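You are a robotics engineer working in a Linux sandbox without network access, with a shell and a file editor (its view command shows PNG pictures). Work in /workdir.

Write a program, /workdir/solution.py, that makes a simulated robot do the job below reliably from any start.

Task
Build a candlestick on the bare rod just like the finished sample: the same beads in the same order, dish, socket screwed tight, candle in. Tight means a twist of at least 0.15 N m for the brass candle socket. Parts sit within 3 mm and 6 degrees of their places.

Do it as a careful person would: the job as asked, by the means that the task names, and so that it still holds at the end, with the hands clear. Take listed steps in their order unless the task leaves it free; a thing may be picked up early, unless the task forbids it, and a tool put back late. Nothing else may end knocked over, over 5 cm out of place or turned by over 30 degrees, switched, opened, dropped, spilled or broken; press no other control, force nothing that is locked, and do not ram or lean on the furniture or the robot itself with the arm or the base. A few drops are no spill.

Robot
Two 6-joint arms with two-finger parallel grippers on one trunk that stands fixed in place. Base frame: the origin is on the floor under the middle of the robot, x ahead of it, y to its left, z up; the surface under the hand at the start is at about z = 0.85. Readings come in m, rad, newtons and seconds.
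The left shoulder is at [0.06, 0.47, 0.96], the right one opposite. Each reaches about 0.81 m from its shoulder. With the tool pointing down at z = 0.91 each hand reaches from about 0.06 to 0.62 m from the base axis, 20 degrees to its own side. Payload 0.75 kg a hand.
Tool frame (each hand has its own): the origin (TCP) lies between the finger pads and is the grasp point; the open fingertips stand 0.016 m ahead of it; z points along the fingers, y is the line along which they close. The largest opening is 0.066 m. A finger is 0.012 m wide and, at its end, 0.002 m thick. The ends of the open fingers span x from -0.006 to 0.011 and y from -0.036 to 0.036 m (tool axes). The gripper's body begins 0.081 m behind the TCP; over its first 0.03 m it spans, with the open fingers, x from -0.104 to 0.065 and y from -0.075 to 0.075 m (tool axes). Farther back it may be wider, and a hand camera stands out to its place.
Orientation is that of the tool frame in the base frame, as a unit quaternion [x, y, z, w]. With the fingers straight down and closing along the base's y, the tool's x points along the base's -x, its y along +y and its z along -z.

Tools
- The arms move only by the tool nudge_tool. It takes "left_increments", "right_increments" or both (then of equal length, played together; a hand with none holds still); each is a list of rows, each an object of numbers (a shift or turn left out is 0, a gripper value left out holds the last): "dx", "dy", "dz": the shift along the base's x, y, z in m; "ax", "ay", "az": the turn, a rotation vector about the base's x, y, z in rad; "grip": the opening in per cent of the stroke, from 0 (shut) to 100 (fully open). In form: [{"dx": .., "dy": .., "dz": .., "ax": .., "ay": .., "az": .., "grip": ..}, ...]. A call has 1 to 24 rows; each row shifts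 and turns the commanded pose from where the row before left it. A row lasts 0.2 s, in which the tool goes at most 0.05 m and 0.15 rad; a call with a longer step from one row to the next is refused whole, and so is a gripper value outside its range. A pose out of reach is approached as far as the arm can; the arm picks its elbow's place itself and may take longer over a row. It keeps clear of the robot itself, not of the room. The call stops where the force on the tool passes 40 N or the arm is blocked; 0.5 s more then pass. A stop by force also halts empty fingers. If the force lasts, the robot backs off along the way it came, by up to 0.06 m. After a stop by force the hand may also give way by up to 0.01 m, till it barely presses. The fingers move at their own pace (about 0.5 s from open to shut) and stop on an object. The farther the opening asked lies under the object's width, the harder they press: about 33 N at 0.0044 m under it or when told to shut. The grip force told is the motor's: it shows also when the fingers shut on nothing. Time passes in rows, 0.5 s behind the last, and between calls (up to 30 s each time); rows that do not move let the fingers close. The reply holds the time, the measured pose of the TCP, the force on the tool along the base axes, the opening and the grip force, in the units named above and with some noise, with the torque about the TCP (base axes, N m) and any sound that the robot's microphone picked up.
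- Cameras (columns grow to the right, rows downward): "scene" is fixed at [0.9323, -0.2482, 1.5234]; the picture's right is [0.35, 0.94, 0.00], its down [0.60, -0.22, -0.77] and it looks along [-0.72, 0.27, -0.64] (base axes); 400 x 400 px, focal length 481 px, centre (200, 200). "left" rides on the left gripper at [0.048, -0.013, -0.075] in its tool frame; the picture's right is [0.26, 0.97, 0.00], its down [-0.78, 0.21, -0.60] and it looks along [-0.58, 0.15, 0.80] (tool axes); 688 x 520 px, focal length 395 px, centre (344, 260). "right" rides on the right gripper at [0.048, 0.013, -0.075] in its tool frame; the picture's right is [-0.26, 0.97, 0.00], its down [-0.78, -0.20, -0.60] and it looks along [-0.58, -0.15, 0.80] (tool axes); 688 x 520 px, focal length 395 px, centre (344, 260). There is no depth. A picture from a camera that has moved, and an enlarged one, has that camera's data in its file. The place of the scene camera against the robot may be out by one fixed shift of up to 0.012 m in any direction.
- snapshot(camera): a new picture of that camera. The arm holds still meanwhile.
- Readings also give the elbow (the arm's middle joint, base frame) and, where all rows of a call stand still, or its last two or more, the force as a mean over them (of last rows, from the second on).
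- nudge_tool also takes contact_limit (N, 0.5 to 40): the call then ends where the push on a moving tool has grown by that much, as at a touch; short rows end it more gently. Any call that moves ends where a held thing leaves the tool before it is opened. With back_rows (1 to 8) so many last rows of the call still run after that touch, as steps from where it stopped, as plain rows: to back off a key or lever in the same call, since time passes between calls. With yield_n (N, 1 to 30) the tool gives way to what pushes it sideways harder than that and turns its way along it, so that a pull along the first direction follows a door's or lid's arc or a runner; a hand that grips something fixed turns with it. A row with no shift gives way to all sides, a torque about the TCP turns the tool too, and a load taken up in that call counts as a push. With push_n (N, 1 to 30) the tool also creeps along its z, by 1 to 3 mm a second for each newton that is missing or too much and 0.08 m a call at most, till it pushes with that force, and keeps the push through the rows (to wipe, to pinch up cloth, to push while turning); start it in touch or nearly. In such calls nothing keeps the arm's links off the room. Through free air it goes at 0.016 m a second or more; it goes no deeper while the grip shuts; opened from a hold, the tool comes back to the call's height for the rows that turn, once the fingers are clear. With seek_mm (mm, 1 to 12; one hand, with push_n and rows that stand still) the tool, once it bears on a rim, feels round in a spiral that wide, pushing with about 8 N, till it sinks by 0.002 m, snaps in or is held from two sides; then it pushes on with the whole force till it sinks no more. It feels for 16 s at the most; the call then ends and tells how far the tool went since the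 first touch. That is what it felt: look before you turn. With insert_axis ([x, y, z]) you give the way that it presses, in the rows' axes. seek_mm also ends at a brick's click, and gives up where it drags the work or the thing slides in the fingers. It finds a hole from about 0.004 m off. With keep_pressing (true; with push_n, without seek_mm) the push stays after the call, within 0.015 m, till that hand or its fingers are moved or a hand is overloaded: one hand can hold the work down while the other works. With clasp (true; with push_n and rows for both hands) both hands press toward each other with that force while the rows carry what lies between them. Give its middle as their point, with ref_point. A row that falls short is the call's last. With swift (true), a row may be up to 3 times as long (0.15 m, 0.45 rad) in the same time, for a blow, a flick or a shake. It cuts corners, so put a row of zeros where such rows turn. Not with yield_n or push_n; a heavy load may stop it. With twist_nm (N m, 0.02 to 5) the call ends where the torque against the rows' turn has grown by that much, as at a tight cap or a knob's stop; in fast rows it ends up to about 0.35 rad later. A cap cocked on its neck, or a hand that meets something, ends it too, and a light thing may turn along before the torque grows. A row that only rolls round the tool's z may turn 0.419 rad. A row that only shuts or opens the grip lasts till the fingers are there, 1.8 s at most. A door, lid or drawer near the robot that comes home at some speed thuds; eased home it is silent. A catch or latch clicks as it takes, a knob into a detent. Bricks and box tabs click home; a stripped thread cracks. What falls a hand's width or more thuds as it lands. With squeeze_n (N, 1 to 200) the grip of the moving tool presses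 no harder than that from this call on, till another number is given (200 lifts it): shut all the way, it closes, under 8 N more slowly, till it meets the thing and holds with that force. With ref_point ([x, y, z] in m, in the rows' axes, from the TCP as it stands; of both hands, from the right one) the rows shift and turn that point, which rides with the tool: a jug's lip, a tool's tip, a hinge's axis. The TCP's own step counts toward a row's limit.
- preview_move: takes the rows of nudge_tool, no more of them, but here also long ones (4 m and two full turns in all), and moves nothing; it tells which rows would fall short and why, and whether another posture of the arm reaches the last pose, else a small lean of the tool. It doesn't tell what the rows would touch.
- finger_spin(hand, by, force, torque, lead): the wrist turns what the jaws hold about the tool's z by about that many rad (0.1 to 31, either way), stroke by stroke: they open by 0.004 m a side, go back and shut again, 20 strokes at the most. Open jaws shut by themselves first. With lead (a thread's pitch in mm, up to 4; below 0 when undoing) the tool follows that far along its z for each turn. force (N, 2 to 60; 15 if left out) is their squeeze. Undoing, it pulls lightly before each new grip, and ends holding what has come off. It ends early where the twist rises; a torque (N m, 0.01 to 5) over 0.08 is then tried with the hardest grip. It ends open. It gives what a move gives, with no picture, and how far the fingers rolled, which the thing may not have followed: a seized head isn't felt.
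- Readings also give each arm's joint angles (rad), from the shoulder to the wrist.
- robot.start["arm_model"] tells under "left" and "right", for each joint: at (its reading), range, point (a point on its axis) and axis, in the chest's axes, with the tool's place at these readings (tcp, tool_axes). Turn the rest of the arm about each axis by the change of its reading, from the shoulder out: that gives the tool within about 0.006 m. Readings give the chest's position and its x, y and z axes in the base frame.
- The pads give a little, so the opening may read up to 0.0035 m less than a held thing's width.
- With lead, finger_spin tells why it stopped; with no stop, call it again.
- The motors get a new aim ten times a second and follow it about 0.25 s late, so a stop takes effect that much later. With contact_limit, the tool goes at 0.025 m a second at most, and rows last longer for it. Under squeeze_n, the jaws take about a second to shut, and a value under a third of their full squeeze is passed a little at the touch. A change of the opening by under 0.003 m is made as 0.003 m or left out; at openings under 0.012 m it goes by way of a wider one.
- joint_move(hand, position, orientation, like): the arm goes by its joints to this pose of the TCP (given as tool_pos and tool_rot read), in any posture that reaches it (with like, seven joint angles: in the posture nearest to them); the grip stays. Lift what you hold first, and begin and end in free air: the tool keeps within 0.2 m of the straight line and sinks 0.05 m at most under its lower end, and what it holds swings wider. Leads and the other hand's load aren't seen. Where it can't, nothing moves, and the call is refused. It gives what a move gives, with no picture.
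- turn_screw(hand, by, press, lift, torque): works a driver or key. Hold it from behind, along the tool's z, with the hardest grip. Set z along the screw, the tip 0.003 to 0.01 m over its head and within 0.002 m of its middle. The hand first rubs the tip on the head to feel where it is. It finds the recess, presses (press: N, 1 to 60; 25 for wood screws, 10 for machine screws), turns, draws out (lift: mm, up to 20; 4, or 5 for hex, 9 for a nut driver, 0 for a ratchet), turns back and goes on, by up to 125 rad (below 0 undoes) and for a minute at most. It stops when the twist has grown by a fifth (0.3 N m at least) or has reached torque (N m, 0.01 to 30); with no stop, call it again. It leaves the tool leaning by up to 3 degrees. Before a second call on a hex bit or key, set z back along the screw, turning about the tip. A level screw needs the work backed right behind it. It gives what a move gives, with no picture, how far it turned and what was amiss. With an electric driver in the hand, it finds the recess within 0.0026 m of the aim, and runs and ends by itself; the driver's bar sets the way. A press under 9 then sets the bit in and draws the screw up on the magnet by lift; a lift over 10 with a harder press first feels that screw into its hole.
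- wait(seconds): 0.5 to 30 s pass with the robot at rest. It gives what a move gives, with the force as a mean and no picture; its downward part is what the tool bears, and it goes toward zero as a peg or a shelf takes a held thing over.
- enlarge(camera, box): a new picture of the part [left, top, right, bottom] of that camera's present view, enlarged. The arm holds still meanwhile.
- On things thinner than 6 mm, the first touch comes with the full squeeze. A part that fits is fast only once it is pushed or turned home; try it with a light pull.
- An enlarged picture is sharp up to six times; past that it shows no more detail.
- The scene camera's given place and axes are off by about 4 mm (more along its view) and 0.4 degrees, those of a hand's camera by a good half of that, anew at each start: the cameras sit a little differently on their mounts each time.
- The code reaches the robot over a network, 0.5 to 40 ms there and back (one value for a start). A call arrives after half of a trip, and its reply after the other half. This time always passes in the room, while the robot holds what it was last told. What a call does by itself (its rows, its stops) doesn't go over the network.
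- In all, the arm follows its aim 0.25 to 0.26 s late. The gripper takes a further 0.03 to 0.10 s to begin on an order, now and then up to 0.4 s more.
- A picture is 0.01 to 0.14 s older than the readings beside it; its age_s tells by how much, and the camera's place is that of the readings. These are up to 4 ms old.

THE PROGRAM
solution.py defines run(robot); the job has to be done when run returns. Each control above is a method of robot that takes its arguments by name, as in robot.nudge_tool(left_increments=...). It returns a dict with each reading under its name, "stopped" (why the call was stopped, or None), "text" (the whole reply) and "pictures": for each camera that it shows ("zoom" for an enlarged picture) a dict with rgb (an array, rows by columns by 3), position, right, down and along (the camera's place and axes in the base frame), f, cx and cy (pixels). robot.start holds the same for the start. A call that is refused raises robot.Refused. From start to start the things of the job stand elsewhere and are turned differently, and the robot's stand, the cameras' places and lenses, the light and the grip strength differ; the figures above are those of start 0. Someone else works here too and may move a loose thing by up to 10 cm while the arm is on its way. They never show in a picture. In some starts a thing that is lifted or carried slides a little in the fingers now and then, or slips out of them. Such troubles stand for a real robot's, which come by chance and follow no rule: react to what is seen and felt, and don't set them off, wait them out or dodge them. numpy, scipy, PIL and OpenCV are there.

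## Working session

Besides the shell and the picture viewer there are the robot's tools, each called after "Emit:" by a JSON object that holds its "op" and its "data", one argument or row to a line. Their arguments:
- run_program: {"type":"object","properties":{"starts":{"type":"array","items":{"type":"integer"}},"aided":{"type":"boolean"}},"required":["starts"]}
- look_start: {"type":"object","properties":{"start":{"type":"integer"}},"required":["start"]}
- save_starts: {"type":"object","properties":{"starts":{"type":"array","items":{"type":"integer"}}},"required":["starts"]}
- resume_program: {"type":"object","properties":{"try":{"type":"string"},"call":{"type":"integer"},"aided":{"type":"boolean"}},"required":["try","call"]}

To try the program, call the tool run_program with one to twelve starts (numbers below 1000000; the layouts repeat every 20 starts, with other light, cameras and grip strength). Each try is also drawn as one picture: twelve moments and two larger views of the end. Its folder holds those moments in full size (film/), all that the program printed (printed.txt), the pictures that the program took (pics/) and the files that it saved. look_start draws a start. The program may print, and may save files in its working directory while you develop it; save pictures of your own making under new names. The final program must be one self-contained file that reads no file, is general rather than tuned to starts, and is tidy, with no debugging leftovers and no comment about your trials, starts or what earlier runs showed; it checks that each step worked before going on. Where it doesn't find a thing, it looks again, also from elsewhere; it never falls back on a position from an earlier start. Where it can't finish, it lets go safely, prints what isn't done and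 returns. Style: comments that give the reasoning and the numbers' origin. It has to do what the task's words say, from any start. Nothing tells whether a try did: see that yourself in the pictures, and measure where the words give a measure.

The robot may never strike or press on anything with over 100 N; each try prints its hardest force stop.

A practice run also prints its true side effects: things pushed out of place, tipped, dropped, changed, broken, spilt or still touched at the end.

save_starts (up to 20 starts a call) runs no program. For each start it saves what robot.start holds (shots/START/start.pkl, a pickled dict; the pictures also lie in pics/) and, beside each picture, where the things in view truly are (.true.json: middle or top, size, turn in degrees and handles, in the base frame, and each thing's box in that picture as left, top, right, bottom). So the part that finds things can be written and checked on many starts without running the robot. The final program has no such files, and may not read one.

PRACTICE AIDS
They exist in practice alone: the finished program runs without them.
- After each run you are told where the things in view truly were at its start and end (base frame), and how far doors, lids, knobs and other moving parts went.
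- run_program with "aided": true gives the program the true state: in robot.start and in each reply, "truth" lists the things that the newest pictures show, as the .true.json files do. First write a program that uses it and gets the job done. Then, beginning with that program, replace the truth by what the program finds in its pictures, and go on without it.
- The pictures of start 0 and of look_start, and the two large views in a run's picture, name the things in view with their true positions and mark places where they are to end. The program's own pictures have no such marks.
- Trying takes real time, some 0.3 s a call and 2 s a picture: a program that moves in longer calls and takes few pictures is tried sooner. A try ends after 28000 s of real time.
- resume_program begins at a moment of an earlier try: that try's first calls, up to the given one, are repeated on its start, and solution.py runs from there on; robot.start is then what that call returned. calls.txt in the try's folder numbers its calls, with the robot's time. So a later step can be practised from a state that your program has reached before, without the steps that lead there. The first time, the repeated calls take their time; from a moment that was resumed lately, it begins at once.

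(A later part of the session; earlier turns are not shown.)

```bash
cd /workdir; cat src/p6_job.py; cat dev/e14.py dev/log.py dev/rec.py
```

```text
# ----------------------------------------------------------------------------------------
# The job.
# ----------------------------------------------------------------------------------------

# Out of the fixed camera's way, with the fingertips higher than the sample.
PARK = {"left": np.array([0.21, 0.36, 1.14, -0.4, 0]), "right": np.array([0.23, -0.38, 1.14, 0.4, 0])}
FINGER_FRONT = 0.0093           # the fingertips reach this far along the tool's x
SWINGS = np.arange(-1.35, 1.36, 0.15)       # yaws that are tried, against the arm's own heading
TILTS = (0.6, 0.45, 0.3, 0.7, 0.8)          # the first suits best; more tilt reaches farther
BODY = 0.081                    # the gripper's body begins this far behind the TCP


class Setback(Exception):
    """A step didn't work out; the part has to be found and taken anew."""


def hold_offset(shape, tilt):
    """Where the TCP lies from an upright part's middle: ahead and up.

    The fingers meet a round part on an upright line, and cover most of it when their lowest
    corner lies on that line. They keep 1.8 mm over the table.
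    """
    x = FINGER_FRONT * np.clip(tilt / 0.5, 0, 1)
    lowest = TIP * np.cos(tilt) + FINGER_FRONT * np.maximum(np.sin(tilt), 0)
    return x * np.cos(tilt) - TIP * np.sin(tilt), lowest + max(0.0018, shape.grip - 0.007) - shape.height / 2


def holding(shape, centre, yaw, tilt):
    """The poses in which the hand holds an upright part whose middle is at `centre`."""
    yaw, tilt = np.broadcast_arrays(yaw, tilt)
    ahead, up = hold_offset(shape, tilt)
    return np.stack([centre[0] + ahead * np.cos(yaw), centre[1] + ahead * np.sin(yaw), centre[2] + up, yaw, tilt], -1)


def moved(poses, back=0.0, up=0.0, away=0.0):
    """Poses drawn back along the fingers, lifted, and drawn away on the level."""
    poses = np.array(poses, float)
    yaw, tilt = poses[..., 3], poses[..., 4]
    level = away + back * np.sin(tilt)
    poses[..., :3] += np.stack([-level * np.cos(yaw), -level * np.sin(yaw), up + back * np.cos(tilt)], -1)
    return poses


def place_and_axes(pose):
    return pose[:3], tool_axes(pose[3], pose[4])


def hover_gap(shape, tilt):
    """The gap under a held part at which both cameras see the rod's tip 8 mm clear of it."""
    ahead, up = hold_offset(shape, tilt)
    x, _, z = CAMERA_PLACE["left"]
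    behind, above = x * np.cos(tilt) - z * np.sin(tilt) - ahead, up - x * np.sin(tilt) - z * np.cos(tilt)
    r, height = shape.profile.T
    hidden = np.max((above - height) * behind / (behind - r)) - above - shape.height / 2
    return 0.008 + max(hidden, np.max(0.85 * r - height) - shape.height / 2)    # the fixed camera looks down at 40 degrees


def jaw_width(shape):
    """The opening in which a part has 10 mm on each side, as far as the hand opens."""
    return min(OPEN, 2 * shape.radius + 0.02)


def holds(arm, shape):
    """Whether the opening suits the part; it may read 3.5 mm less than the part's width."""
    return -0.005 < arm.width - 2 * shape.radius < 0.002


class Job:
    def __init__(self, robot):
        self.robot, self.room = robot, Room(robot)
        self.arms = self.room.arms
        self.parked = []

    # --- getting about

    def go(self, arm, goal):
        for other in self.arms:
            if other is not arm:
                self.park(other)
        way = find_way(arm, arm.pose(), goal, cloud_of(arm), self.room.obstacles())
        if way is None:
            raise Setback("no free way")
        self.parked = [other for other in self.parked if other is not arm]
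        if travel(arm, way):
            raise Setback("stopped on the way")

    def park(self, arm):
        if arm not in self.parked:
            way = find_way(arm, arm.pose(), PARK[arm.name], cloud_of(arm), self.room.obstacles())
            if way is None or travel(arm, way):
                raise GiveUp("an arm can't get out of the way")
            self.parked.append(arm)

    def clear_view(self):
        """Nothing is known yet, so the hands rise over everything before they draw back."""
        for arm in self.arms:
            here = arm.pose()
            travel(arm, [here, np.r_[here[:2], 1.15, here[3:]], PARK[arm.name]])
        self.parked = list(self.arms)

    def free_poses(self, arm, z, swing, tilt):
        """Poses at a height with room all round; `swing` is the hand's yaw against the arm's."""
        places = grid(np.arange(0.16, 0.5, 0.02), np.arange(-0.44, 0.45, 0.02), [z])
        poses = np.c_[places, arm.heading(places) + swing, np.full(len(places), tilt)]
        poses = poses[reach_margin(arm, poses) > 0.015]
        return poses[clearance(arm, poses, hand_points(OPEN), self.room.obstacles()) > 0.035]

    def learn_errors(self, arm):
        """Looks at the beads from poses that differ in every joint, to find the arm's errors."""
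        been = []
        for z, swing, tilt in ((1.08, 0, 0), (1.06, -0.7, 0.3), (0.98, -0.5, 0.6), (1.06, 0.1, 0.6),
                               (0.99, 0.7, 0.3), (0.98, 0.3, 0)):
            poses = self.free_poses(arm, z, swing, tilt)
            seen, distance = arm.would_see(poses, np.array([t.centre for t in self.room.things.values() if t.kind in BEADS]))
            merit = np.sqrt(np.sum(seen * np.minimum(1, 0.2 / distance), axis=1))
            for pose in been:
                merit -= 0.5 * np.exp(-np.sum((poses - pose)[:, :2] ** 2, axis=1) / 0.1 ** 2)
            been.append(poses[np.argmax(merit)])
            self.go(arm, been[-1])
            arm.rest()
            fits = self.room.observe(arm.look(), BEADS)
            log("cal", arm.name, been[-1] * 1e3, len(fits), "miss", np.median(MISS.get(arm.name, 0)).round(2), arm.errors[:6] * 1e3)  #DEV
        arm.calibrated = self.room.scene.calibrated = True

    def read_order(self, foot):
        """The beads on a candlestick, read from the side by the nearer hand."""
        points = np.array([np.r_[foot.centre[:2], z] for z in np.linspace(FOOT_TOP, STACK_TOP, 8)])
        arm = min(self.arms, key=lambda arm: flat(arm.shoulder - foot.centre))
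        for swing in (0, 0.4, -0.4):
            poses = np.vstack([self.free_poses(arm, z, swing, 0.65) for z in (0.98, 1.01)])
            seen, distance = arm.would_see(poses, points)
            self.go(arm, poses[np.argmax(seen.sum(axis=1) - 10 * np.abs(distance.mean(axis=1) - 0.22))])
            order = read_beads(arm.look(), foot.centre)
            log("order", order)  #DEV
            if order:
                return order
        return None

    # --- choosing arm and posture

    def best_yaw(self, arm, stages, cloud, others, least_reach):
        """Of poses in stages (each for all SWINGS), the yaw with the most room; its merit comes first."""
        reach = np.min([reach_margin(arm, stage) for stage in stages], axis=0)
        gap = np.min([clearance(arm, stage, cloud, others) for stage in stages], axis=0)
        merit = np.minimum(gap / 0.015, 1) + 0.5 * np.minimum(reach / 0.03, 1) - 0.2 * np.abs(SWINGS)
        merit[(gap < 0.003) | (reach < least_reach)] = -np.inf
        return merit.max(), stages[0][np.argmax(merit), 3]

    def at_table(self, arm, thing, tilt):
        """The merit and the yaw with which an arm can take a thing, or set it down."""
        poses = holding(thing.shape, thing.centre, arm.heading(thing.centre) + SWINGS, tilt)
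        stages = [moved(poses, back=back) for back in (0, 0.015, 0.03, 0.05)] + [moved(poses, up=0.04)]
        return self.best_yaw(arm, stages, hand_points(jaw_width(thing.shape)), self.room.obstacles(without=thing), 0.006)

    def at_rod(self, arm, kind, tilt):
        """The merit and the yaw with which an arm can put a part on the candlestick."""
        room, shape = self.room, SHAPES[kind]
        poses = holding(shape, room.top() + shape.height / 2 * UP, arm.heading(room.top()) + SWINGS, tilt)
        low = moved(poses, up=-self.depth_for(kind, tilt))
        stages = [moved(poses, up=hover_gap(shape, tilt) + 0.005), low, moved(low, away=0.05)]
        return self.best_yaw(arm, stages, hand_points(jaw_width(shape)), room.obstacles(without=room.foot), 0.01)

    def depth_for(self, kind, tilt):
        """How far below the top the hand takes a part: to its seat, or till the rod nears the palm."""
        shape = SHAPES[kind]
        seat = self.room.top()[2] - self.room.seat(kind)[2] + shape.height / 2
        return min(seat, (BODY - 0.012) / np.cos(tilt) + hold_offset(shape, tilt)[1] + shape.height / 2)

    def best_carry(self, thing, at_goal):
        """The merit, arm, tilt and first yaw of the best way to take a thing to a goal."""
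        ways = []
        for arm, tilt in itertools.product(self.arms, TILTS):
            merit, yaw = self.at_table(arm, thing, tilt)
            if merit > -np.inf:
                merit += at_goal(arm, tilt) - abs(tilt - TILTS[0])
            ways.append((merit, arm, tilt, yaw))
        return max(ways, key=lambda way: way[0])

    def free_places(self, kind):
        """Where a part could be put down: between the places at which things have stood."""
        shape = SHAPES[kind]
        places = grid(np.arange(0.2, 0.6, 0.025), np.arange(-0.4, 0.4, 0.025), [TABLE + shape.height / 2])
        places = places[[cv2.pointPolygonTest(self.known_ground, tuple(place[:2]), True) > 0.005 for place in places]]
        others = self.room.obstacles(without=self.room.things.get(kind))
        return [Thing(kind, place) for place in places[gap_to(places[:, None], others) > shape.radius + 0.025]]

    def relay(self, kind):
        """Puts a part where an arm that reaches the candlestick can take it."""
        thing = self.room.things.pop(kind)
        at_rod = {(arm, tilt): self.at_rod(arm, kind, tilt)[0] for arm in self.arms for tilt in TILTS}
        places = sorted(self.free_places(kind), key=lambda place: abs(place.centre[1]) + 0.5 * place.centre[0])
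        options = []
        for place in places[:12]:
            first = self.best_carry(thing, lambda arm, tilt: self.at_table(arm, place, tilt)[0])
            options.append((first[0] + self.best_carry(place, lambda *way: at_rod[way])[0], place, first))
        self.room.things[kind] = thing
        merit, place, (_, arm, tilt, yaw) = max(options, key=lambda option: option[0], default=(-np.inf, None, [0] * 4))
        if merit == -np.inf:
            raise GiveUp("no hand can bring the %s to the rod" % kind)
        log("relay", kind, place.centre * 1e3)  #DEV
        self.pick_up(arm, kind, yaw, tilt)
        self.set_down(arm, place, tilt)

    # --- picking up and setting down

    def reach_to(self, arm, pose, near):
        """Moves straight to a pose, and makes sure that nothing has held the hand back."""
        arm.straight(*place_and_axes(pose), step=0.008)
        arm.settle(*place_and_axes(pose), near=near, height=near)
        if np.linalg.norm(arm.p - pose[:3]) > near + 0.003:
            raise Setback("something is in the hand's way")

    def pick_up(self, arm, kind, yaw, tilt):
        thing, shape = self.room.things[kind], SHAPES[kind]
        self.go(arm, moved(holding(shape, thing.centre, yaw, tilt), back=0.05))
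        arm.rest()
        fits = self.room.observe(arm.look(), LOOSE)
        log("pick", kind, arm.name, "yaw %.2f tilt %.2f" % (yaw, tilt), thing.centre * 1e3, kind in fits and (fits[kind].centre - thing.centre) * 1e3, len(fits), "miss", np.median(MISS[arm.name]).round(2))  #DEV
        if kind not in fits or self.room.things[kind] is not thing:
            raise Setback("it isn't where it was")
        arm.grip(jaw_width(shape))
        goal = holding(shape, thing.centre, yaw, tilt)
        for back, near in ((0.03, 0.002), (0.006, 0.0015), (0, 0.001)):
            self.reach_to(arm, moved(goal, back=back), near)
        arm.grip(0, squeeze_n=15)
        arm.rest()
        log("   width %.1f" % (arm.width * 1e3), "of %.1f" % (shape.radius * 2e3), (arm.p - goal[:3]) * 1e3)  #DEV
        if not holds(arm, shape):
            raise Setback("the fingers missed it")
        centre = arm.R.T @ (thing.centre - arm.p)
        arm.load = Thing(kind, centre * [1, 0, 1], arm.R.T @ UP)
        del self.room.things[kind]
        arm.straight(arm.p + 0.04 * UP, step=0.01)

    def set_down(self, arm, place, tilt):
        shape = place.shape
        merit, yaw = self.at_table(arm, place, tilt)
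        self.go(arm, moved(holding(shape, place.centre, yaw, tilt), up=0.04))
        self.see_load(arm)
        for gap in (0.015, 0.004):
            self.carry(arm, place.centre + gap * UP, near=0.002)
        arm.sink(arm.p[2] - self.carrying(arm, place.centre)[0][2] + 0.001)
        self.room.things[place.kind] = Thing(place.kind, np.r_[(arm.p + arm.R @ arm.load.centre)[:2], place.centre[2]])
        self.let_go(arm, back=0.05)

    def let_go(self, arm, **retreat):
        arm.grip(jaw_width(arm.load.shape))
        arm.load = None
        arm.straight(*place_and_axes(moved(arm.pose(), **retreat)), step=0.01)

    # --- putting on the rod

    def fit_load(self, arm, view, shift=0.006, lean=0.12):
        """The held part's pose in a view. The fingers hide none of it from their own camera."""
        if view.camera is arm:
            view.free[:] = 1
        return fit_part(view, arm.load.kind, arm.p + arm.R @ arm.load.centre, arm.R @ arm.load.axis, shift, lean, shift)

    def see_load(self, arm):
        """Measures how the part sits in the fingers; returns the view and the fit."""
        arm.rest()
        if not holds(arm, arm.load.shape):
            raise Setback("it has slipped out")
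        view = arm.look()
        fit = self.fit_load(arm, view)
        if fit.support < 0.7:       # it may have slid or swung farther
            fit = max(fit, self.fit_load(arm, view, 0.015, 0.4), key=lambda fit: fit.support)
        log("   load sup %.2f" % fit.support, (arm.R.T @ (fit.centre - arm.p) - arm.load.centre) * 1e3, "lean %.3f" % angle(arm.R.T @ fit.axis, arm.load.axis))  #DEV
        if fit.support < 0.5:
            raise Setback("it can't be made out in the fingers")
        arm.load.centre, arm.load.axis = arm.R.T @ (fit.centre - arm.p), arm.R.T @ fit.axis
        return view, fit

    def aim(self, arm):
        """Measures the held part against the candlestick's top, and returns where that is for this arm.

        Each camera sees both, so its own errors drop out; one supplies the depth that the other lacks.
        """
        room, load = self.room, arm.load
        view, part = self.see_load(arm)
        view.block(arm.p + load.points() @ arm.R.T, 3)
        pairs = [(part, room.fit_top(view, room.top()))]
        top = pairs[0][1].centre
        view = room.hide_arms(room.scene.look_at(column(*top[:2], 0.03, part.centre[2] + 0.03, FOOT_TOP)))
        part = self.fit_load(arm, view, 0.002, 0.03)
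        view.block(arm.p + load.points() @ arm.R.T, 3)
        pairs.append((part, room.fit_top(view, top)))
        for a, b in pairs: log("   part sup %.2f seen %.2f" % (a.support, a.seen), "top sup %.2f seen %.2f" % (b.support, b.seen), (b.centre - room.top()) * 1e3, np.sqrt(np.diag(b.doubt))[:3] * 1e3, "d", (a.centre - b.centre) * 1e3)  #DEV
        if pairs[0][1].support < 0.6:
            raise Setback("the candlestick isn't where it was")
        pairs = [(a, b) for a, b in pairs if min(a.support, b.support) > 0.5]
        top = pairs[0][0].centre - fuse([a.centre - b.centre for a, b in pairs], [(a.doubt + b.doubt)[:3, :3] for a, b in pairs])
        log("   top", (top - room.top()) * 1e3)  #DEV
        room.foot.centre[:2] = top[:2]
        return top

    def carrying(self, arm, centre):
        """The tool's pose at which its load is upright with its middle at `centre`."""
        R = turn(np.cross(arm.R @ arm.load.axis, UP)) @ arm.R
        return centre - R @ arm.load.centre, R

    def carry(self, arm, centre, near=None):
        """Brings the load's middle straight to a place; returns how far it stays above."""
        p, R = self.carrying(arm, centre)
        arm.straight(p, R, step=0.004)
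        if near:
            arm.settle(p, R, near=near, height=near)
        if not holds(arm, arm.load.shape):
            raise Setback("it has slipped out")
        return arm.p[2] - p[2]

    def enter(self, arm, touching, depth):
        """Lowers the load from just over the place at which it touches; tells whether it goes in.

        The joints stick and slip by a millimetre or two. A part that comes down beside its
        hole rests there lightly, and drops in as it is slid toward the middle.
        """
        for gap in (0.016, 0.007):
            self.carry(arm, touching + gap * UP)
        p, R = self.carrying(arm, touching)
        miss = arm.line_up(p, R)
        log("   lined up %.2f" % (miss * 1e3), (arm.p - p) * 1e3)  #DEV
        for step in range(6):
            if step % 2:
                arm.adjust((p - arm.p) * [1, 1, 0], np.zeros(3), upright=0.1, shoulder=False)
            else:
                arm.sink(np.clip(arm.p[2] - p[2], 0, 0.02) + (0.005 if step == 0 else 0.003))
            log("   enter", step, (arm.p - p) * 1e3)  #DEV
            if arm.p[2] < p[2] - depth:
                return True
        return False

    def mount(self, arm, tilt):
        """Puts the load on the rod, or into the socket, and lets go."""
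        room, shape, kind = self.room, arm.load.shape, arm.load.kind
        half, gap = shape.height / 2 * UP, hover_gap(shape, tilt) * UP
        self.go(arm, holding(shape, room.top() + half + gap + 0.005 * UP, self.at_rod(arm, kind, tilt)[1], tilt))
        for _ in range(4):
            self.carry(arm, room.top() + half + gap, near=0.003)
            top = self.aim(arm)
            if self.enter(arm, top + half, 0.0025 if kind == "socket" else 0.003):
                break
        else:
            raise Setback("it doesn't go on")
        last = self.depth_for(kind, tilt) - 0.002
        if kind == "socket":
            self.start_thread(arm, tilt)
        else:
            for depth in np.linspace(0.005, last, int((last - 0.005) / 0.018) + 2)[1:]:
                lag = self.carry(arm, top + half - depth * UP)
                log("   depth %.0f lag %.1f" % (depth * 1e3, lag * 1e3), arm.force)  #DEV
        if kind == "candle":
            arm.sink(0.006)
            log("   candle", (arm.p + arm.R @ arm.load.centre - half - top) * 1e3, arm.force)  #DEV
            arm.press(6)
            log("   candle", (arm.p + arm.R @ arm.load.centre - half - top) * 1e3, arm.force)  #DEV
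            arm.press(0)
        self.let_go(arm, away=0.05)
        arm.rest()
        view = arm.look()
        fit = fit_part(view, kind, room.seat(kind), UP, 0.003, 0.02, 0.004)
        log("   seated sup %.2f seen %.2f" % (fit.support, fit.seen), (fit.centre - room.seat(kind)) * 1e3, np.ravel(match(view, kind, fit.centre[None])) * 100)  #DEV
        room.built.append(kind)

    # --- screwing

    def swing_range(self, arm, centre, tilt):
        """How far to either side of the arm's own heading the hand can go round the socket."""
        ends, cloud = [], hand_points(jaw_width(SHAPES["socket"]))
        for side in (1, -1):
            swings = side * np.arange(0, 1.45, 0.1)
            poses = holding(SHAPES["socket"], centre, arm.heading(centre) + swings, tilt)
            free = (reach_margin(arm, poses) > 0.015) & (clearance(arm, poses, cloud, self.room.obstacles(self.room.foot)) > 0.02)
            ends.append(swings[max(np.cumprod(free).sum() - 1, 0)])
        return ends

    def go_round(self, arm, centre, tilt, swing, step=0.1):
        """Takes the hand round the socket's axis."""
        turned = wrap(arm.heading(centre) + swing - arm.pose()[3])
        yaws = arm.pose()[3] + np.linspace(0, turned, int(abs(turned) / step) + 2)[1:]
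        poses = holding(SHAPES["socket"], centre, yaws, tilt)
        if arm.through(poses[:, :3], tool_axes(poses[:, 3], poses[:, 4]))["stopped"]:
            raise Setback("the hand has lost the socket")

    def start_thread(self, arm, tilt):
        """A first part of a turn, so that the socket is caught before it is let go."""
        centre = arm.p + arm.R @ arm.load.centre
        angles = np.linspace(0, self.swing_range(arm, centre, tilt)[1] - wrap(arm.pose()[3] - arm.heading(centre)), 12)[1:]
        R = about(2, np.minimum(angles, 0)) @ arm.R
        arm.press(2)
        arm.through(centre - R @ arm.load.centre, R)
        arm.press(0)

    def see_socket(self, arm, guess):
        arm.rest()
        fit = fit_part(arm.look(), "socket", guess, UP, (0.003, 0.003, 0.001), 0.006, 0.004)
        log("  socket sup %.2f seen %.2f" % (fit.support, fit.seen), (fit.centre - guess) * 1e3, fit.centre * 1e3)  #DEV
        if fit.support < 0.5:
            raise Setback("the socket isn't where it was")
        self.room.foot.centre[:2] = fit.centre[:2]
        return fit.centre

    def screw(self):
        room, shape = self.room, SHAPES["socket"]
        centre = room.seat("socket")
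        postures = [(arm, tilt, self.swing_range(arm, centre, tilt)) for arm in self.arms for tilt in np.arange(0, 0.8, 0.15)]
        arm, tilt, (first, last) = max(postures, key=lambda posture: np.ptp(posture[2]) - 1.5 * posture[1])
        log("screw", arm.name, "tilt %.2f" % tilt, first, last)  #DEV
        self.go(arm, moved(holding(shape, centre, arm.heading(centre), tilt), **({"away": 0.04} if tilt > 0.4 else {"back": 0.04})))
        arm.grip(jaw_width(shape))
        centre = self.see_socket(arm, centre)
        self.reach_to(arm, holding(shape, centre, arm.heading(centre), tilt), 0.002)
        for stroke in range(int(44 / (first - last))):
            self.go_round(arm, centre, tilt, first, 0.14)
            centre = self.see_socket(arm, centre)
            pose = holding(shape, centre, arm.heading(centre) + first, tilt)
            arm.settle(*place_and_axes(pose), near=0.001, height=0.0015)
            arm.grip(0, squeeze_n=200)
            self.st("shut", arm, centre, tilt)  #DEV
            arm.press(2)
            for swing in (0, last):
                self.go_round(arm, centre, tilt, swing)
                self.st("  turn", arm, centre, tilt)  #DEV
            arm.press(0)
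            arm.grip(jaw_width(shape))
def run(robot):
    import traceback
    robot=Rec(robot)
    try:
        job=Job(robot); room=job.room
        job.clear_view(); room.survey()
        for a in job.arms[::-1]: job.learn_errors(a)
        room.survey()
        job.known_ground=cv2.convexHull(np.float32([t.centre[:2] for t in [*room.things.values(),room.foot,room.sample]]))
        order=job.read_order(room.sample)
        for k in order+['dish','socket','candle']:
            for attempt in range(3):
                room.check()
                if k not in room.things: room.find_part(room.overview(),k)
                merit,a,tilt,yaw=job.best_carry(room.things[k],lambda arm,tilt:job.at_rod(arm,k,tilt)[0])
                if merit==-np.inf: job.relay(k); continue
                try: job.pick_up(a,k,yaw,tilt)
                except Setback as e:
                    log('SETBACK',e); job.park(a); room.find_part(room.overview(),k); continue
                job.mount(a,tilt); break
            log('calls',robot.n,robot.clock,robot.truth['foot']['centre'],robot.truth[k]['centre'])
            if k=='socket': job.screw(); a=[a for a in job.arms if a not in job.parked][0]; a.straight(*place_and_axes(moved(a.pose(),back=0.04)),step=0.01)
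        for a in job.arms: job.park(a)
    except Exception: log(traceback.format_exc()); print('EXC')
    finally:
        robot.save(); open('log.txt','w').write('\n'.join(LOG))


# ---- development only
LOG=[]
def log(*a):
    with np.printoptions(precision=1,suppress=True,linewidth=200):
        LOG.append(' '.join(str(x) for x in a))
MISS={}
def log_misses(camera,own,miss):
    MISS[getattr(camera,'name','scene')]=np.linalg.norm(miss,axis=1)
def _st(self,n,a,centre,tilt):
    T=self.robot.truth; s,f=T.get('socket'),T.get('foot')
    e=a.p-holding(SHAPES['socket'],centre,a.pose()[3],tilt)[:3]
    log(n,e*1e3,'Fz %.0f T %.2f w %.1f'%(a.force[2],a.twist,a.width*1e3),*(() if s is None else (s['centre'],f['yaw'],f['tilt'],(s['yaw']-f['yaw'])%360)))
Job.st=_st


# ---- development only: records every call
import pickle as _pk
class Rec:
    def __init__(s,r):
        s._r=r; s.start=r.start; s.Refused=r.Refused; s.log=[]; s.truth={}; s.n=0; s._t(r.start); s.clock=0
    def _t(s,r):
        K={'teal':'teal','yellow':'yellow','green':'green','blue':'blue ball','purple':'purple','red':'red ring','pink':'pink','black':'black disc','orange':'orange','dish':'drip dish','socket':'socket','candle':'cream candle','foot':'candlestick foot','sample':'sample','block':'candle block'}
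        for t in r.get('truth') or []:
            for k,n in K.items():
                if n in t['name'] and 'centre' in t: s.truth[k]=t
            if 'cup' in t['name']: s.truth['cup%d'%round(t['centre'][1]*20)]=t
    def __getattr__(s,name):
        f=getattr(s._r,name)
        def g(**k):
            r=f(**k); s._t(r); s.n+=1; s.clock=r.get('clock',s.clock)
            d={a:b for a,b in r.items() if a!='pictures'}; d.update(call=name,args=k,n=s.n)
            if r.get('pictures'): d['pics']={c:{a:b for a,b in p.items() if a!='rgb'} for c,p in r['pictures'].items()}
            s.log.append(d); return r
        return g
    def save(s,**k): _pk.dump(dict(log=s.log,start=s.start,**k),open('log.pkl','wb'))
def _register():
    import sys,types
    m=types.ModuleType('sol'); m.__dict__.update(globals()); sys.modules['sol']=m
    for v in list(globals().values()):
        if isinstance(v,type) and v.__module__==__name__: v.__module__='sol'
def checkpoint(job,name):
    _register()
    class P(_pk.Pickler):
        def persistent_id(s,o): return 'robot' if isinstance(o,Rec) else None
    with open('ckpt_%s.pkl'%name,'wb') as f: P(f).dump((job,job.robot.n,job.robot.truth))
    log('CHECKPOINT',name,'call',job.robot.n)
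def restore(robot,path):
    _register()
    class U(_pk.Unpickler):
        def persistent_load(s,o): return robot
    job,robot.n,t=U(open(path,'rb')).load(); robot.truth={**t,**robot.truth}
    return job
```

```bash
cd /workdir; cat src/p2_vision.py; cat dev/l1.py dev/last.py
```

```text
# ----------------------------------------------------------------------------------------
# Seeing: colour tells what a thing is, its outline fitted to the edges tells where it is.
# ----------------------------------------------------------------------------------------

def white_of(rgb):
    """The table's colour in a picture: the brightest fifth of its unsaturated pixels."""
    rgb = rgb.astype(np.float32)
    low, high = rgb.min(2), rgb.max(2)
    plain = (high - low < 0.2 * high) & (high < 253)
    return np.median(rgb[plain & (low >= np.percentile(low[plain], 80))], axis=0)


def within(x, low, high, soft):
    """1 inside a range, falling to 0 over `soft` across each of its ends."""
    return np.clip(np.minimum(x - low, high - x) / soft + 0.5, 0, 1)


def pick(image, pixels):
    """An image's values at fractional pixels (an array of n x m x 2)."""
    pixels = np.asarray(pixels, np.float32)
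    return cv2.remap(image, pixels[..., 0], pixels[..., 1], cv2.INTER_LINEAR,
                     borderMode=cv2.BORDER_CONSTANT, borderValue=0)


class View:
    """A picture with its camera; R has the picture's right, down and along as columns."""

    def __init__(self, picture, camera, read):
        self.camera, self.read = camera, read
        self.t, self.R = camera.camera_pose(*read)
        self.f, self.centre = picture["f"], np.array([picture["cx"], picture["cy"]]) - 0.5
        # The colour cast stays, but each picture has its own exposure. Only a picture that is
        # nearly all table is dimmed, and by under a third, so a darker "white" isn't the table.
        balanced = picture["rgb"] / camera.white
        level = max(0.7, np.percentile(balanced[::3, ::3].min(axis=2), 90))
        self.rgb = cv2.GaussianBlur((balanced / level).astype(np.float32), (0, 0), 0.7)
        self.size = np.array(self.rgb.shape[1::-1])
        self.hsv = cv2.cvtColor(self.rgb, cv2.COLOR_RGB2HSV)
        # Edges are sought in brightness and two colour differences. Colour weighs more,
        # since shadows make edges in brightness alone.
        self.tone = cv2.transform(self.rgb, np.float32([[.33, .33, .33], [1.3, -1.3, 0], [0, 1.3, -1.3]]))
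        self.free = np.ones(self.rgb.shape[:2], np.float32)     # 0 where the view is blocked
        self.likeness = {}
        self.keep()

    def keep(self):
        """What is marked as blocked so far stays so."""
        self.kept = self.free.copy()

    def clear(self):
        self.free[:] = self.kept

    def project(self, points):
        local = (np.asarray(points) - self.t) @ self.R
        return self.centre + self.f * local[..., :2] / np.maximum(local[..., 2:], 0.003)

    def depth(self, point):
        return (point - self.t) @ self.R[:, 2]

    def ray(self, pixel):
        return unit(self.R @ np.r_[(np.asarray(pixel) - self.centre) / self.f, 1])

    def shows(self, point, margin=0.0):
        u = self.project(point)
        return self.depth(point) > 0.02 and bool(np.all((u > margin) & (u < self.size - margin)))

    def block(self, points, margin=0):
        """Marks the convex body spanned by these points as standing in the way."""
        if self.depth(points).min() < 0.005:
            return
        hull = cv2.convexHull(np.clip(self.project(points), -9000, 9000).astype(np.int32))
        cv2.fillConvexPoly(self.free, hull, 0)
        if margin:
            cv2.polylines(self.free, [hull], True, 0, int(2 * margin) + 1)

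    def like(self, kind):
        """How well each pixel's colour suits a kind of thing, from 0 to 1."""
        if kind not in self.likeness:
            hue, sat, val = COLOURS[kind]
            h, s, v = cv2.split(self.hsv)
            p = within(s, sat[0] or -1, sat[1] + (sat[1] == 1), 0.02 + 0.15 * sat[0])
            p *= within(v, *val, 0.08)
            if hue:
                off = (h - np.mean(hue) + 180) % 360 - 180
                p *= within(np.abs(off), -99, np.ptp(hue) / 2, 2 + 0.1 * np.ptp(hue))
            self.likeness[kind] = p.astype(np.float32)
        return self.likeness[kind]


def circles(profile, centre, axis, count=72):
    """Points on the circles (radius, height) around an axis: circles x count x 3."""
    e, g = across(axis)
    a = np.linspace(0, 2 * np.pi, count, endpoint=False)[:, None]
    profile = np.asarray(profile)
    return centre + profile[:, 1, None, None] * axis + profile[:, 0, None, None] * (np.cos(a) * e + np.sin(a) * g)


def border(view, points, count):
    """Evenly spaced points on the outline of a convex body, and its normals in the picture."""
    u = view.project(points)
    order = cv2.convexHull(u.astype(np.float32), returnPoints=False)[:, 0]
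    order = np.r_[order, order[0]]
    sides = np.diff(u[order], axis=0)
    length = np.r_[0, np.cumsum(np.linalg.norm(sides, axis=1))]
    at = (np.arange(count) + 0.5) / count * length[-1]
    i = np.searchsorted(length, at) - 1
    part = ((at - length[i]) / (length[i + 1] - length[i]))[:, None]
    return points[order[i]] * (1 - part) + points[order[i + 1]] * part, unit(sides[i][:, ::-1] * [1, -1])


OUTLINE, HOLE, CREASE = 0, 1, 2


def model_edges(view, shape, centre, axis, inner):
    """Where a shape should show edges: points in space, normals in the picture, sorts."""
    parts = [border(view, circles(shape.profile, centre, axis).reshape(-1, 3), 110) + (OUTLINE,)]
    for r, z, face, hole in shape.rings if inner else ():
        # A circle that is seen from under 9 degrees is too flat to be told from its face.
        if face * unit(view.t - centre - z * axis) @ axis > 0.15:
            ring = circles([(r, z)], centre, axis)[0]
            parts.append(border(view, ring, 24 if r < 0.005 else 40) + (HOLE if hole else CREASE,))
    return (np.vstack([p[0] for p in parts]), np.vstack([p[1] for p in parts]),
            np.concatenate([np.full(len(p[0]), p[2]) for p in parts]))


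def find_edges(view, kind, pixels, normals, sorts, reach):
    """For each model point: the offset to the best edge along its normal, and its merit."""
    step = max(0.7, reach / 16)
    n = int(np.ceil(reach / step)) + 5
    t = np.arange(-n, n + 1) * step
    line = pixels[:, None] + t[:, None] * normals[:, None]
    side = normals[:, None, ::-1] * [1.2, -1.2] * step
    tone = (pick(view.tone, line - side) + pick(view.tone, line) + pick(view.tone, line + side)) / 3
    slope = np.gradient(tone, axis=1)
    rise = np.linalg.norm(slope, axis=2) / (0.25 + np.minimum(tone[..., 0], 0.6))
    colour, free = pick(view.like(kind), line), pick(view.free, line)
    k = np.arange(5, 2 * n - 4)
    inside = (colour[:, k - 3] + colour[:, k - 4] + colour[:, k - 5]) / 3
    outside = (colour[:, k + 3] + colour[:, k + 4] + colour[:, k + 5]) / 3
    brighter = slope[:, k, 0] > 0
    outline = (0.15 + 0.85 * inside) * (np.where(brighter, 1, 0.3) if kind in GREY else 1 - 0.75 * outside)
    hole = brighter * within(tone[:, k - 3, 0], -1, 0.3, 0.25)
    suits = np.select([sorts[:, None] == OUTLINE, sorts[:, None] == HOLE], [outline, hole], 0.6)
    peak = (rise[:, k] >= rise[:, k - 1]) & (rise[:, k] > rise[:, k + 1])
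    clear = np.minimum(free[:, k - 3], free[:, k + 3]) > 0.99
    merit = rise[:, k] ** 2 / (rise[:, k] ** 2 + 0.03 ** 2) * rise[:, k] ** 0.25 * 1.5 * suits * peak * clear
    best = np.argmax(merit * np.exp(-1.5 * (t[k] / reach) ** 2), axis=1)
    rows = np.arange(len(best))
    a, b, c = (rise[rows, k[best] + d] for d in (-1, 0, 1))
    offset = t[k[best]] + step * np.clip(0.5 * (a - c) / np.minimum(a - 2 * b + c, -1e-9), -0.5, 0.5)
    return offset, np.minimum(merit[rows, best], 1), clear[:, len(k) // 2]


def edge_slopes(view, points, normals, pivot):
    """How far each edge moves along its normal (px) as the body shifts and turns."""
    local = (points - view.t) @ view.R
    pull = np.c_[normals, -np.sum(normals * local[:, :2], 1) / local[:, 2]] * view.f / local[:, 2:]
    pull = pull @ view.R.T
    return np.c_[pull, np.cross(points - pivot, pull)]


class Fit:
    """A thing's pose as fitted in one view, and how well the picture bears it out."""

    def __init__(self, centre, axis, doubt, support, seen, hole):
        self.centre, self.axis = centre, axis
        self.doubt = doubt                  # the covariance of its shift and turn, 6 x 6
        self.support = support              # share of the visible outline that has its edge
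        self.seen = seen                    # share of the outline that isn't hidden
        self.hole = hole                    # share of the hole's rim that has its edge


def fit_edges(view, kind, edges_at, centre, axis, spread, reach):
    """Moves a model till its edges lie on the picture's, in ever narrower searches.

    `spread` is how far the first guess may be off (3 shifts, 3 turns), `reach` the first
    search's width in pixels.
    """
    prior = np.diag(1 / np.asarray(spread, float) ** 2)
    moved = np.zeros(6)
    reaches = [r for r in reach * 0.6 ** np.arange(12) if r > 3.5]
    for reach in reaches[:1] + reaches + [3.5, 3, 3]:
        points, normals, sorts = edges_at(centre, axis, reach)
        offset, merit, seen = find_edges(view, kind, view.project(points), normals, sorts, reach)
        slopes = edge_slopes(view, points, normals, centre)
        change = np.zeros(6)
        for width in np.array([1, 0.5, 0.3, 0.22, 0.22]) * reach:
            # Neighbouring points err together, so each counts as good to 2 px at best.
            weight = merit / (1 + ((offset - slopes @ change) / width) ** 2) ** 2 / max(2, reach / 3) ** 2
            information = slopes.T @ (slopes * weight[:, None])
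            change = np.linalg.solve(information + prior, slopes.T @ (weight * offset) - prior @ moved)
        moved += change
        centre, axis = centre + change[:3], turn(change[3:]) @ axis
    hit = (np.abs(offset - slopes @ change) < 1.6) & (merit > 0.04)
    outline, hole = seen & (sorts == OUTLINE), seen & (sorts == HOLE)
    # What the edges can't tell: the model's size is good to 0.7 %, its shape to 0.1 mm and 5 mrad.
    doubt = np.linalg.inv(information + prior) + np.diag([1e-4 ** 2] * 3 + [0.005 ** 2] * 3)
    doubt[:3, :3] += 0.007 ** 2 * np.outer(centre - view.t, centre - view.t)
    return Fit(centre, axis, doubt, np.sum(hit & outline) / max(outline.sum(), 8),
               outline.sum() / np.sum(sorts == OUTLINE), np.sum(hit & hole) / max(hole.sum(), 8))


def fit_part(view, kind, centre, axis=UP, shift=0.01, lean=0.002, reach=0.006):
    """Fits a part near a guessed pose; `shift`, `lean` and `reach` tell how far off that may be."""
    shape = SHAPES[kind]
    scale = view.f / max(view.depth(centre), 0.03)

    def edges_at(c, a, width):
        return model_edges(view, shape, c, a, inner=width < 0.004 * scale or width < 4)

    spread = np.r_[np.broadcast_to(shift, 3), [lean] * 3]
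    return fit_edges(view, kind, edges_at, centre, axis, spread, reach * scale)


def match(view, kind, centres, axis=UP, blur=2):
    """How a part suits at each place: its colour inside the outline and just outside, and the
    share of the outline that lies on a contrast within `blur` pixels."""
    shape = SHAPES[kind]
    rays = unit(centres - view.t)
    e = unit(np.cross(rays, axis + [1e-6, 0, 0]))
    a = np.linspace(0, 2 * np.pi, 24, endpoint=False)[:, None]
    ways = np.cos(a) * e[:, None] + np.sin(a) * np.cross(rays, e)[:, None]
    along = ways @ axis
    sideways = ways - along[..., None] * axis
    # The body's farthest point in each of these directions lies on its outline. On a straight
    # side that is an end of it, so the side's middle is taken where it is nearly as far.
    extent = np.linalg.norm(sideways, axis=2)[..., None] * shape.profile[:, 0] + along[..., None] * shape.profile[:, 1]
    farthest = extent > extent.max(axis=2, keepdims=True) - 0.0001
    r, z = (farthest @ shape.profile / farthest.sum(axis=2, keepdims=True)).transpose(2, 0, 1)
    edge = r[..., None] * unit(sideways) + z[..., None] * axis

    def mean(values, u):
        """Over the points that aren't hidden; more than half hidden counts against it."""
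        free = pick(view.free, u)
        return (values * free).sum(axis=1) / np.maximum(free.sum(axis=1), 0.5 * free.shape[1])

    inner, outer, rim = (view.project(centres[:, None] + offsets)
                         for offsets in (np.hstack([0.8 * edge, 0.45 * edge]), edge + 0.005 * ways, edge))
    tone, step = cv2.blur(view.tone, (blur | 1, blur | 1)), 0.8 * blur * unit(outer - rim)
    rise = pick(tone, rim + step) - pick(tone, rim - step)
    size = np.sum(rise ** 2, axis=2) * (rise[..., 0] > 0 if kind in GREY else 1)
    like = view.like(kind)
    return mean(pick(like, inner), inner), mean(pick(like, outer), outer), mean(size / (size + 0.01), rim)


def candidates(view, kind, allowed, count=3, axis=UP, height=None):
    """The places on the table that look most like this part, with their scores."""
    shape = SHAPES[kind]
    height = TABLE + shape.height / 2 if height is None else height
    stride = int(np.clip(view.f / (view.t[2] - TABLE) * 0.0012, 1, 6))
    coloured = cv2.blur(view.like(kind) * view.free, (4 * stride + 1,) * 2) + (kind == "foot")
    rows, columns = np.nonzero(coloured[::stride, ::stride] > 0.15)
    rays = np.c_[(np.c_[columns, rows] * stride - view.centre) / view.f, np.ones(len(rows))] @ view.R.T
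    rays = rays[rays[:, 2] < -0.1]
    centres = view.t + rays * ((height - view.t[2]) / rays[:, 2:])
    centres = centres[allowed(centres)]
    centres = centres[::len(centres) // 20000 + 1]
    if not len(centres):
        return []
    inside, outside, contrast = match(view, kind, centres, axis, max(2, stride))
    # A grey thing's shadow has its colour, so there the outline has to tell.
    colour = np.minimum(1, 2 * inside) if kind in GREY else np.clip(inside - 0.7 * outside, 0, 1)
    return peaks(centres, colour * contrast ** (2 if kind in GREY else 0.5), 1.5 * shape.radius, 0.1, count)


def peaks(places, scores, apart, least, count):
    """The best places that lie some way apart, with their scores."""
    found, scores = [], scores.copy()
    while len(found) < count and scores.max() > least:
        best = np.argmax(scores)
        found.append((places[best], float(scores[best])))
        scores[np.linalg.norm(places - places[best], axis=1) < apart] = 0
    return found


def fuse(values, doubts):
    """The mean of some measurements, each weighted by the inverse of its covariance."""
    weights = np.linalg.inv(doubts)
    return np.linalg.solve(weights.sum(axis=0), np.einsum("nij,nj->i", weights, values))
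import json,glob,numpy as np
import cv2
K={'teal':'teal','yellow':'yellow','green':'green','blue':'blue ball','purple':'purple','red':'red ring','pink':'pink','black':'black disc','orange':'orange','dish':'drip dish','socket':'socket','candle':'cream candle','foot':'candlestick foot','sample':'sample','block':'candle block'}
def layout(s):
    T={};cups={}
    for f in glob.glob('/workdir/shots/%d/pics/*.true.json'%s):
        j=json.load(open(f)); j=j['things'] if isinstance(j,dict) and 'things' in j else j
        for t in j:
            for k,n in K.items():
                if n in t['name'] and 'centre' in t: T[k]=t
            if 'cup' in t['name'] and 'centre' in t: cups[tuple(t['centre'])]=t
    return T,list(cups.values())
if __name__=='__main__':
    ims=[]
    for s in range(20):
        T,cups=layout(s); f=np.array(T['foot']['centre'][:2])
        d=[np.hypot(*(f-[.06,y])) for y in(.47,-.47)]
        print(s,f,np.round(d,3),'sample %.3f'%np.hypot(*(f-T['sample']['centre'][:2])),'socket',T['socket']['centre'][:2],'candle',T['candle']['centre'][:2],'minx %.3f'%min(t['centre'][0]-t['size'][0]/2 for t in T.values()))
        im=np.full((250,400,3),255,np.uint8); P=lambda c:(int(200-c[1]*400),int(250-(c[0]-.05)*400))
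        col={'teal':(160,160,0),'yellow':(0,220,240),'green':(0,180,0),'blue':(255,80,0),'purple':(200,0,140),'red':(0,0,255),'pink':(200,150,255),'black':(0,0,0),'orange':(0,140,255),'dish':(160,160,160),'socket':(0,110,150),'candle':(170,220,230),'foot':(110,110,110),'sample':(200,200,220),'block':(90,150,190)}
        for k,t in T.items():
            if k in col: cv2.circle(im,P(t['centre']),int(t['size'][0]*200),col[k],-1)
        for t in cups: cv2.circle(im,P(t['centre']),15,(60,100,150),1)
        for y in(.47,-.47):
            for r in(.48,.52): cv2.circle(im,P((.06,y)),int(r*400),(200,200,200),1)
        cv2.putText(im,str(s),(5,20),0,.7,(0,0,0),2); cv2.rectangle(im,(0,0),(399,249),(0,0,0)); ims.append(im)
    cv2.imwrite('/workdir/dev/m.png',np.vstack([np.hstack(ims[i:i+4]) for i in range(0,20,4)]))
exec(open('/workdir/dev/dv.py').read())
import sys
d=sorted(glob.glob('/workdir/runs/'+sys.argv[1]))[-1]; fs=sorted(glob.glob(d+'/pics/*.png'))
if sys.argv[2].startswith('-'): fs=fs[int(sys.argv[2]):]
else: fs=[f for n in sys.argv[2].split(',') for f in fs if int(os.path.basename(f).split('_')[0])==int(n)]
sheet([cv2.imread(f)[...,::-1] for f in fs],int(sys.argv[3]) if len(sys.argv)>3 else 3,int(sys.argv[4]) if len(sys.argv)>4 else 500,labels=[os.path.basename(f) for f in fs])
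```

Emit:
{"op": "run_program", "data": {
  "starts": [5],
  "aided": true
}}

```text
start 5: the program ran to its end; ended at 817 s after 594 calls; force stops 0; side effects: stick candle is still touched; picture: runs/020_start5/film.png
truly, at the start (base frame, m): candlestick foot middle [0.399, -0.013, 0.939], turned -88.0 degrees; teal cone bead middle [0.403, -0.217, 0.86], turned -94.0 degrees; yellow ball bead middle [0.308, 0.111, 0.863], turned 101.0 degrees; purple ring bead middle [0.497, -0.132, 0.857], turned 38.0 degrees; pink drum bead middle [0.322, 0.177, 0.861], turned 158.0 degrees; black disc bead middle [0.321, -0.129, 0.856], turned 95.0 degrees; orange spindle bead middle [0.379, 0.088, 0.86], turned -77.0 degrees; green ball bead middle [0.481, -0.317, 0.863], turned -12.0 degrees; grey drip dish middle [0.475, 0.101, 0.855], turned -102.0 degrees; cream candle middle [0.319, -0.279, 0.89], turned 117.0 degrees; brass candle socket middle [0.382, -0.295, 0.865], turned -65.0 degrees; finished sample candlestick middle [0.422, 0.211, 0.98], turned -81.0 degrees; blue ball bead middle [0.406, -0.13, 0.863], turned -90.0 degrees; candle block middle [0.488, -0.22, 0.862], turned -90.0 degrees; red ring bead middle [0.502, -0.02, 0.857], turned -90.0 degrees; clean paper cup middle [0.59, 0.235, 0.892], turned -95.0 degrees
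truly, at the end (base frame, m): candlestick foot middle [0.369, -0.012, 0.939], turned 97.0 degrees; teal cone bead middle [0.368, -0.012, 0.884], turned -176.0 degrees; yellow ball bead middle [0.369, -0.012, 0.907], turned -73.0 degrees; purple ring bead middle [0.369, -0.011, 0.927], turned -146.0 degrees; pink drum bead middle [0.369, -0.011, 0.945], turned -68.0 degrees; black disc bead middle [0.369, -0.011, 0.962], turned -70.0 degrees; orange spindle bead middle [0.369, -0.011, 0.978], turned 68.0 degrees; green ball bead middle [0.369, -0.011, 1.001], turned 162.0 degrees; grey drip dish middle [0.369, -0.011, 1.018], turned 79.0 degrees; cream candle middle [0.371, -0.012, 1.105], turned 107.0 degrees; brass candle socket middle [0.369, -0.012, 1.033], turned 24.0 degrees; blue ball bead middle [0.406, -0.13, 0.863], turned -90.0 degrees; red ring bead middle [0.502, -0.02, 0.857], turned -90.0 degrees; finished sample candlestick middle [0.422, 0.211, 0.98], turned -81.0 degrees; clean paper cup middle [0.59, 0.045, 0.892], turned -125.0 degrees; clean paper cup middle [0.6, -0.05, 0.892], turned -80.0 degrees
truly, parts that move: scale tare button slides from 0 (shut) to 2 (open) mm: -0 at the start, -0 to -0 on the way, -0 at the end
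EXC
```

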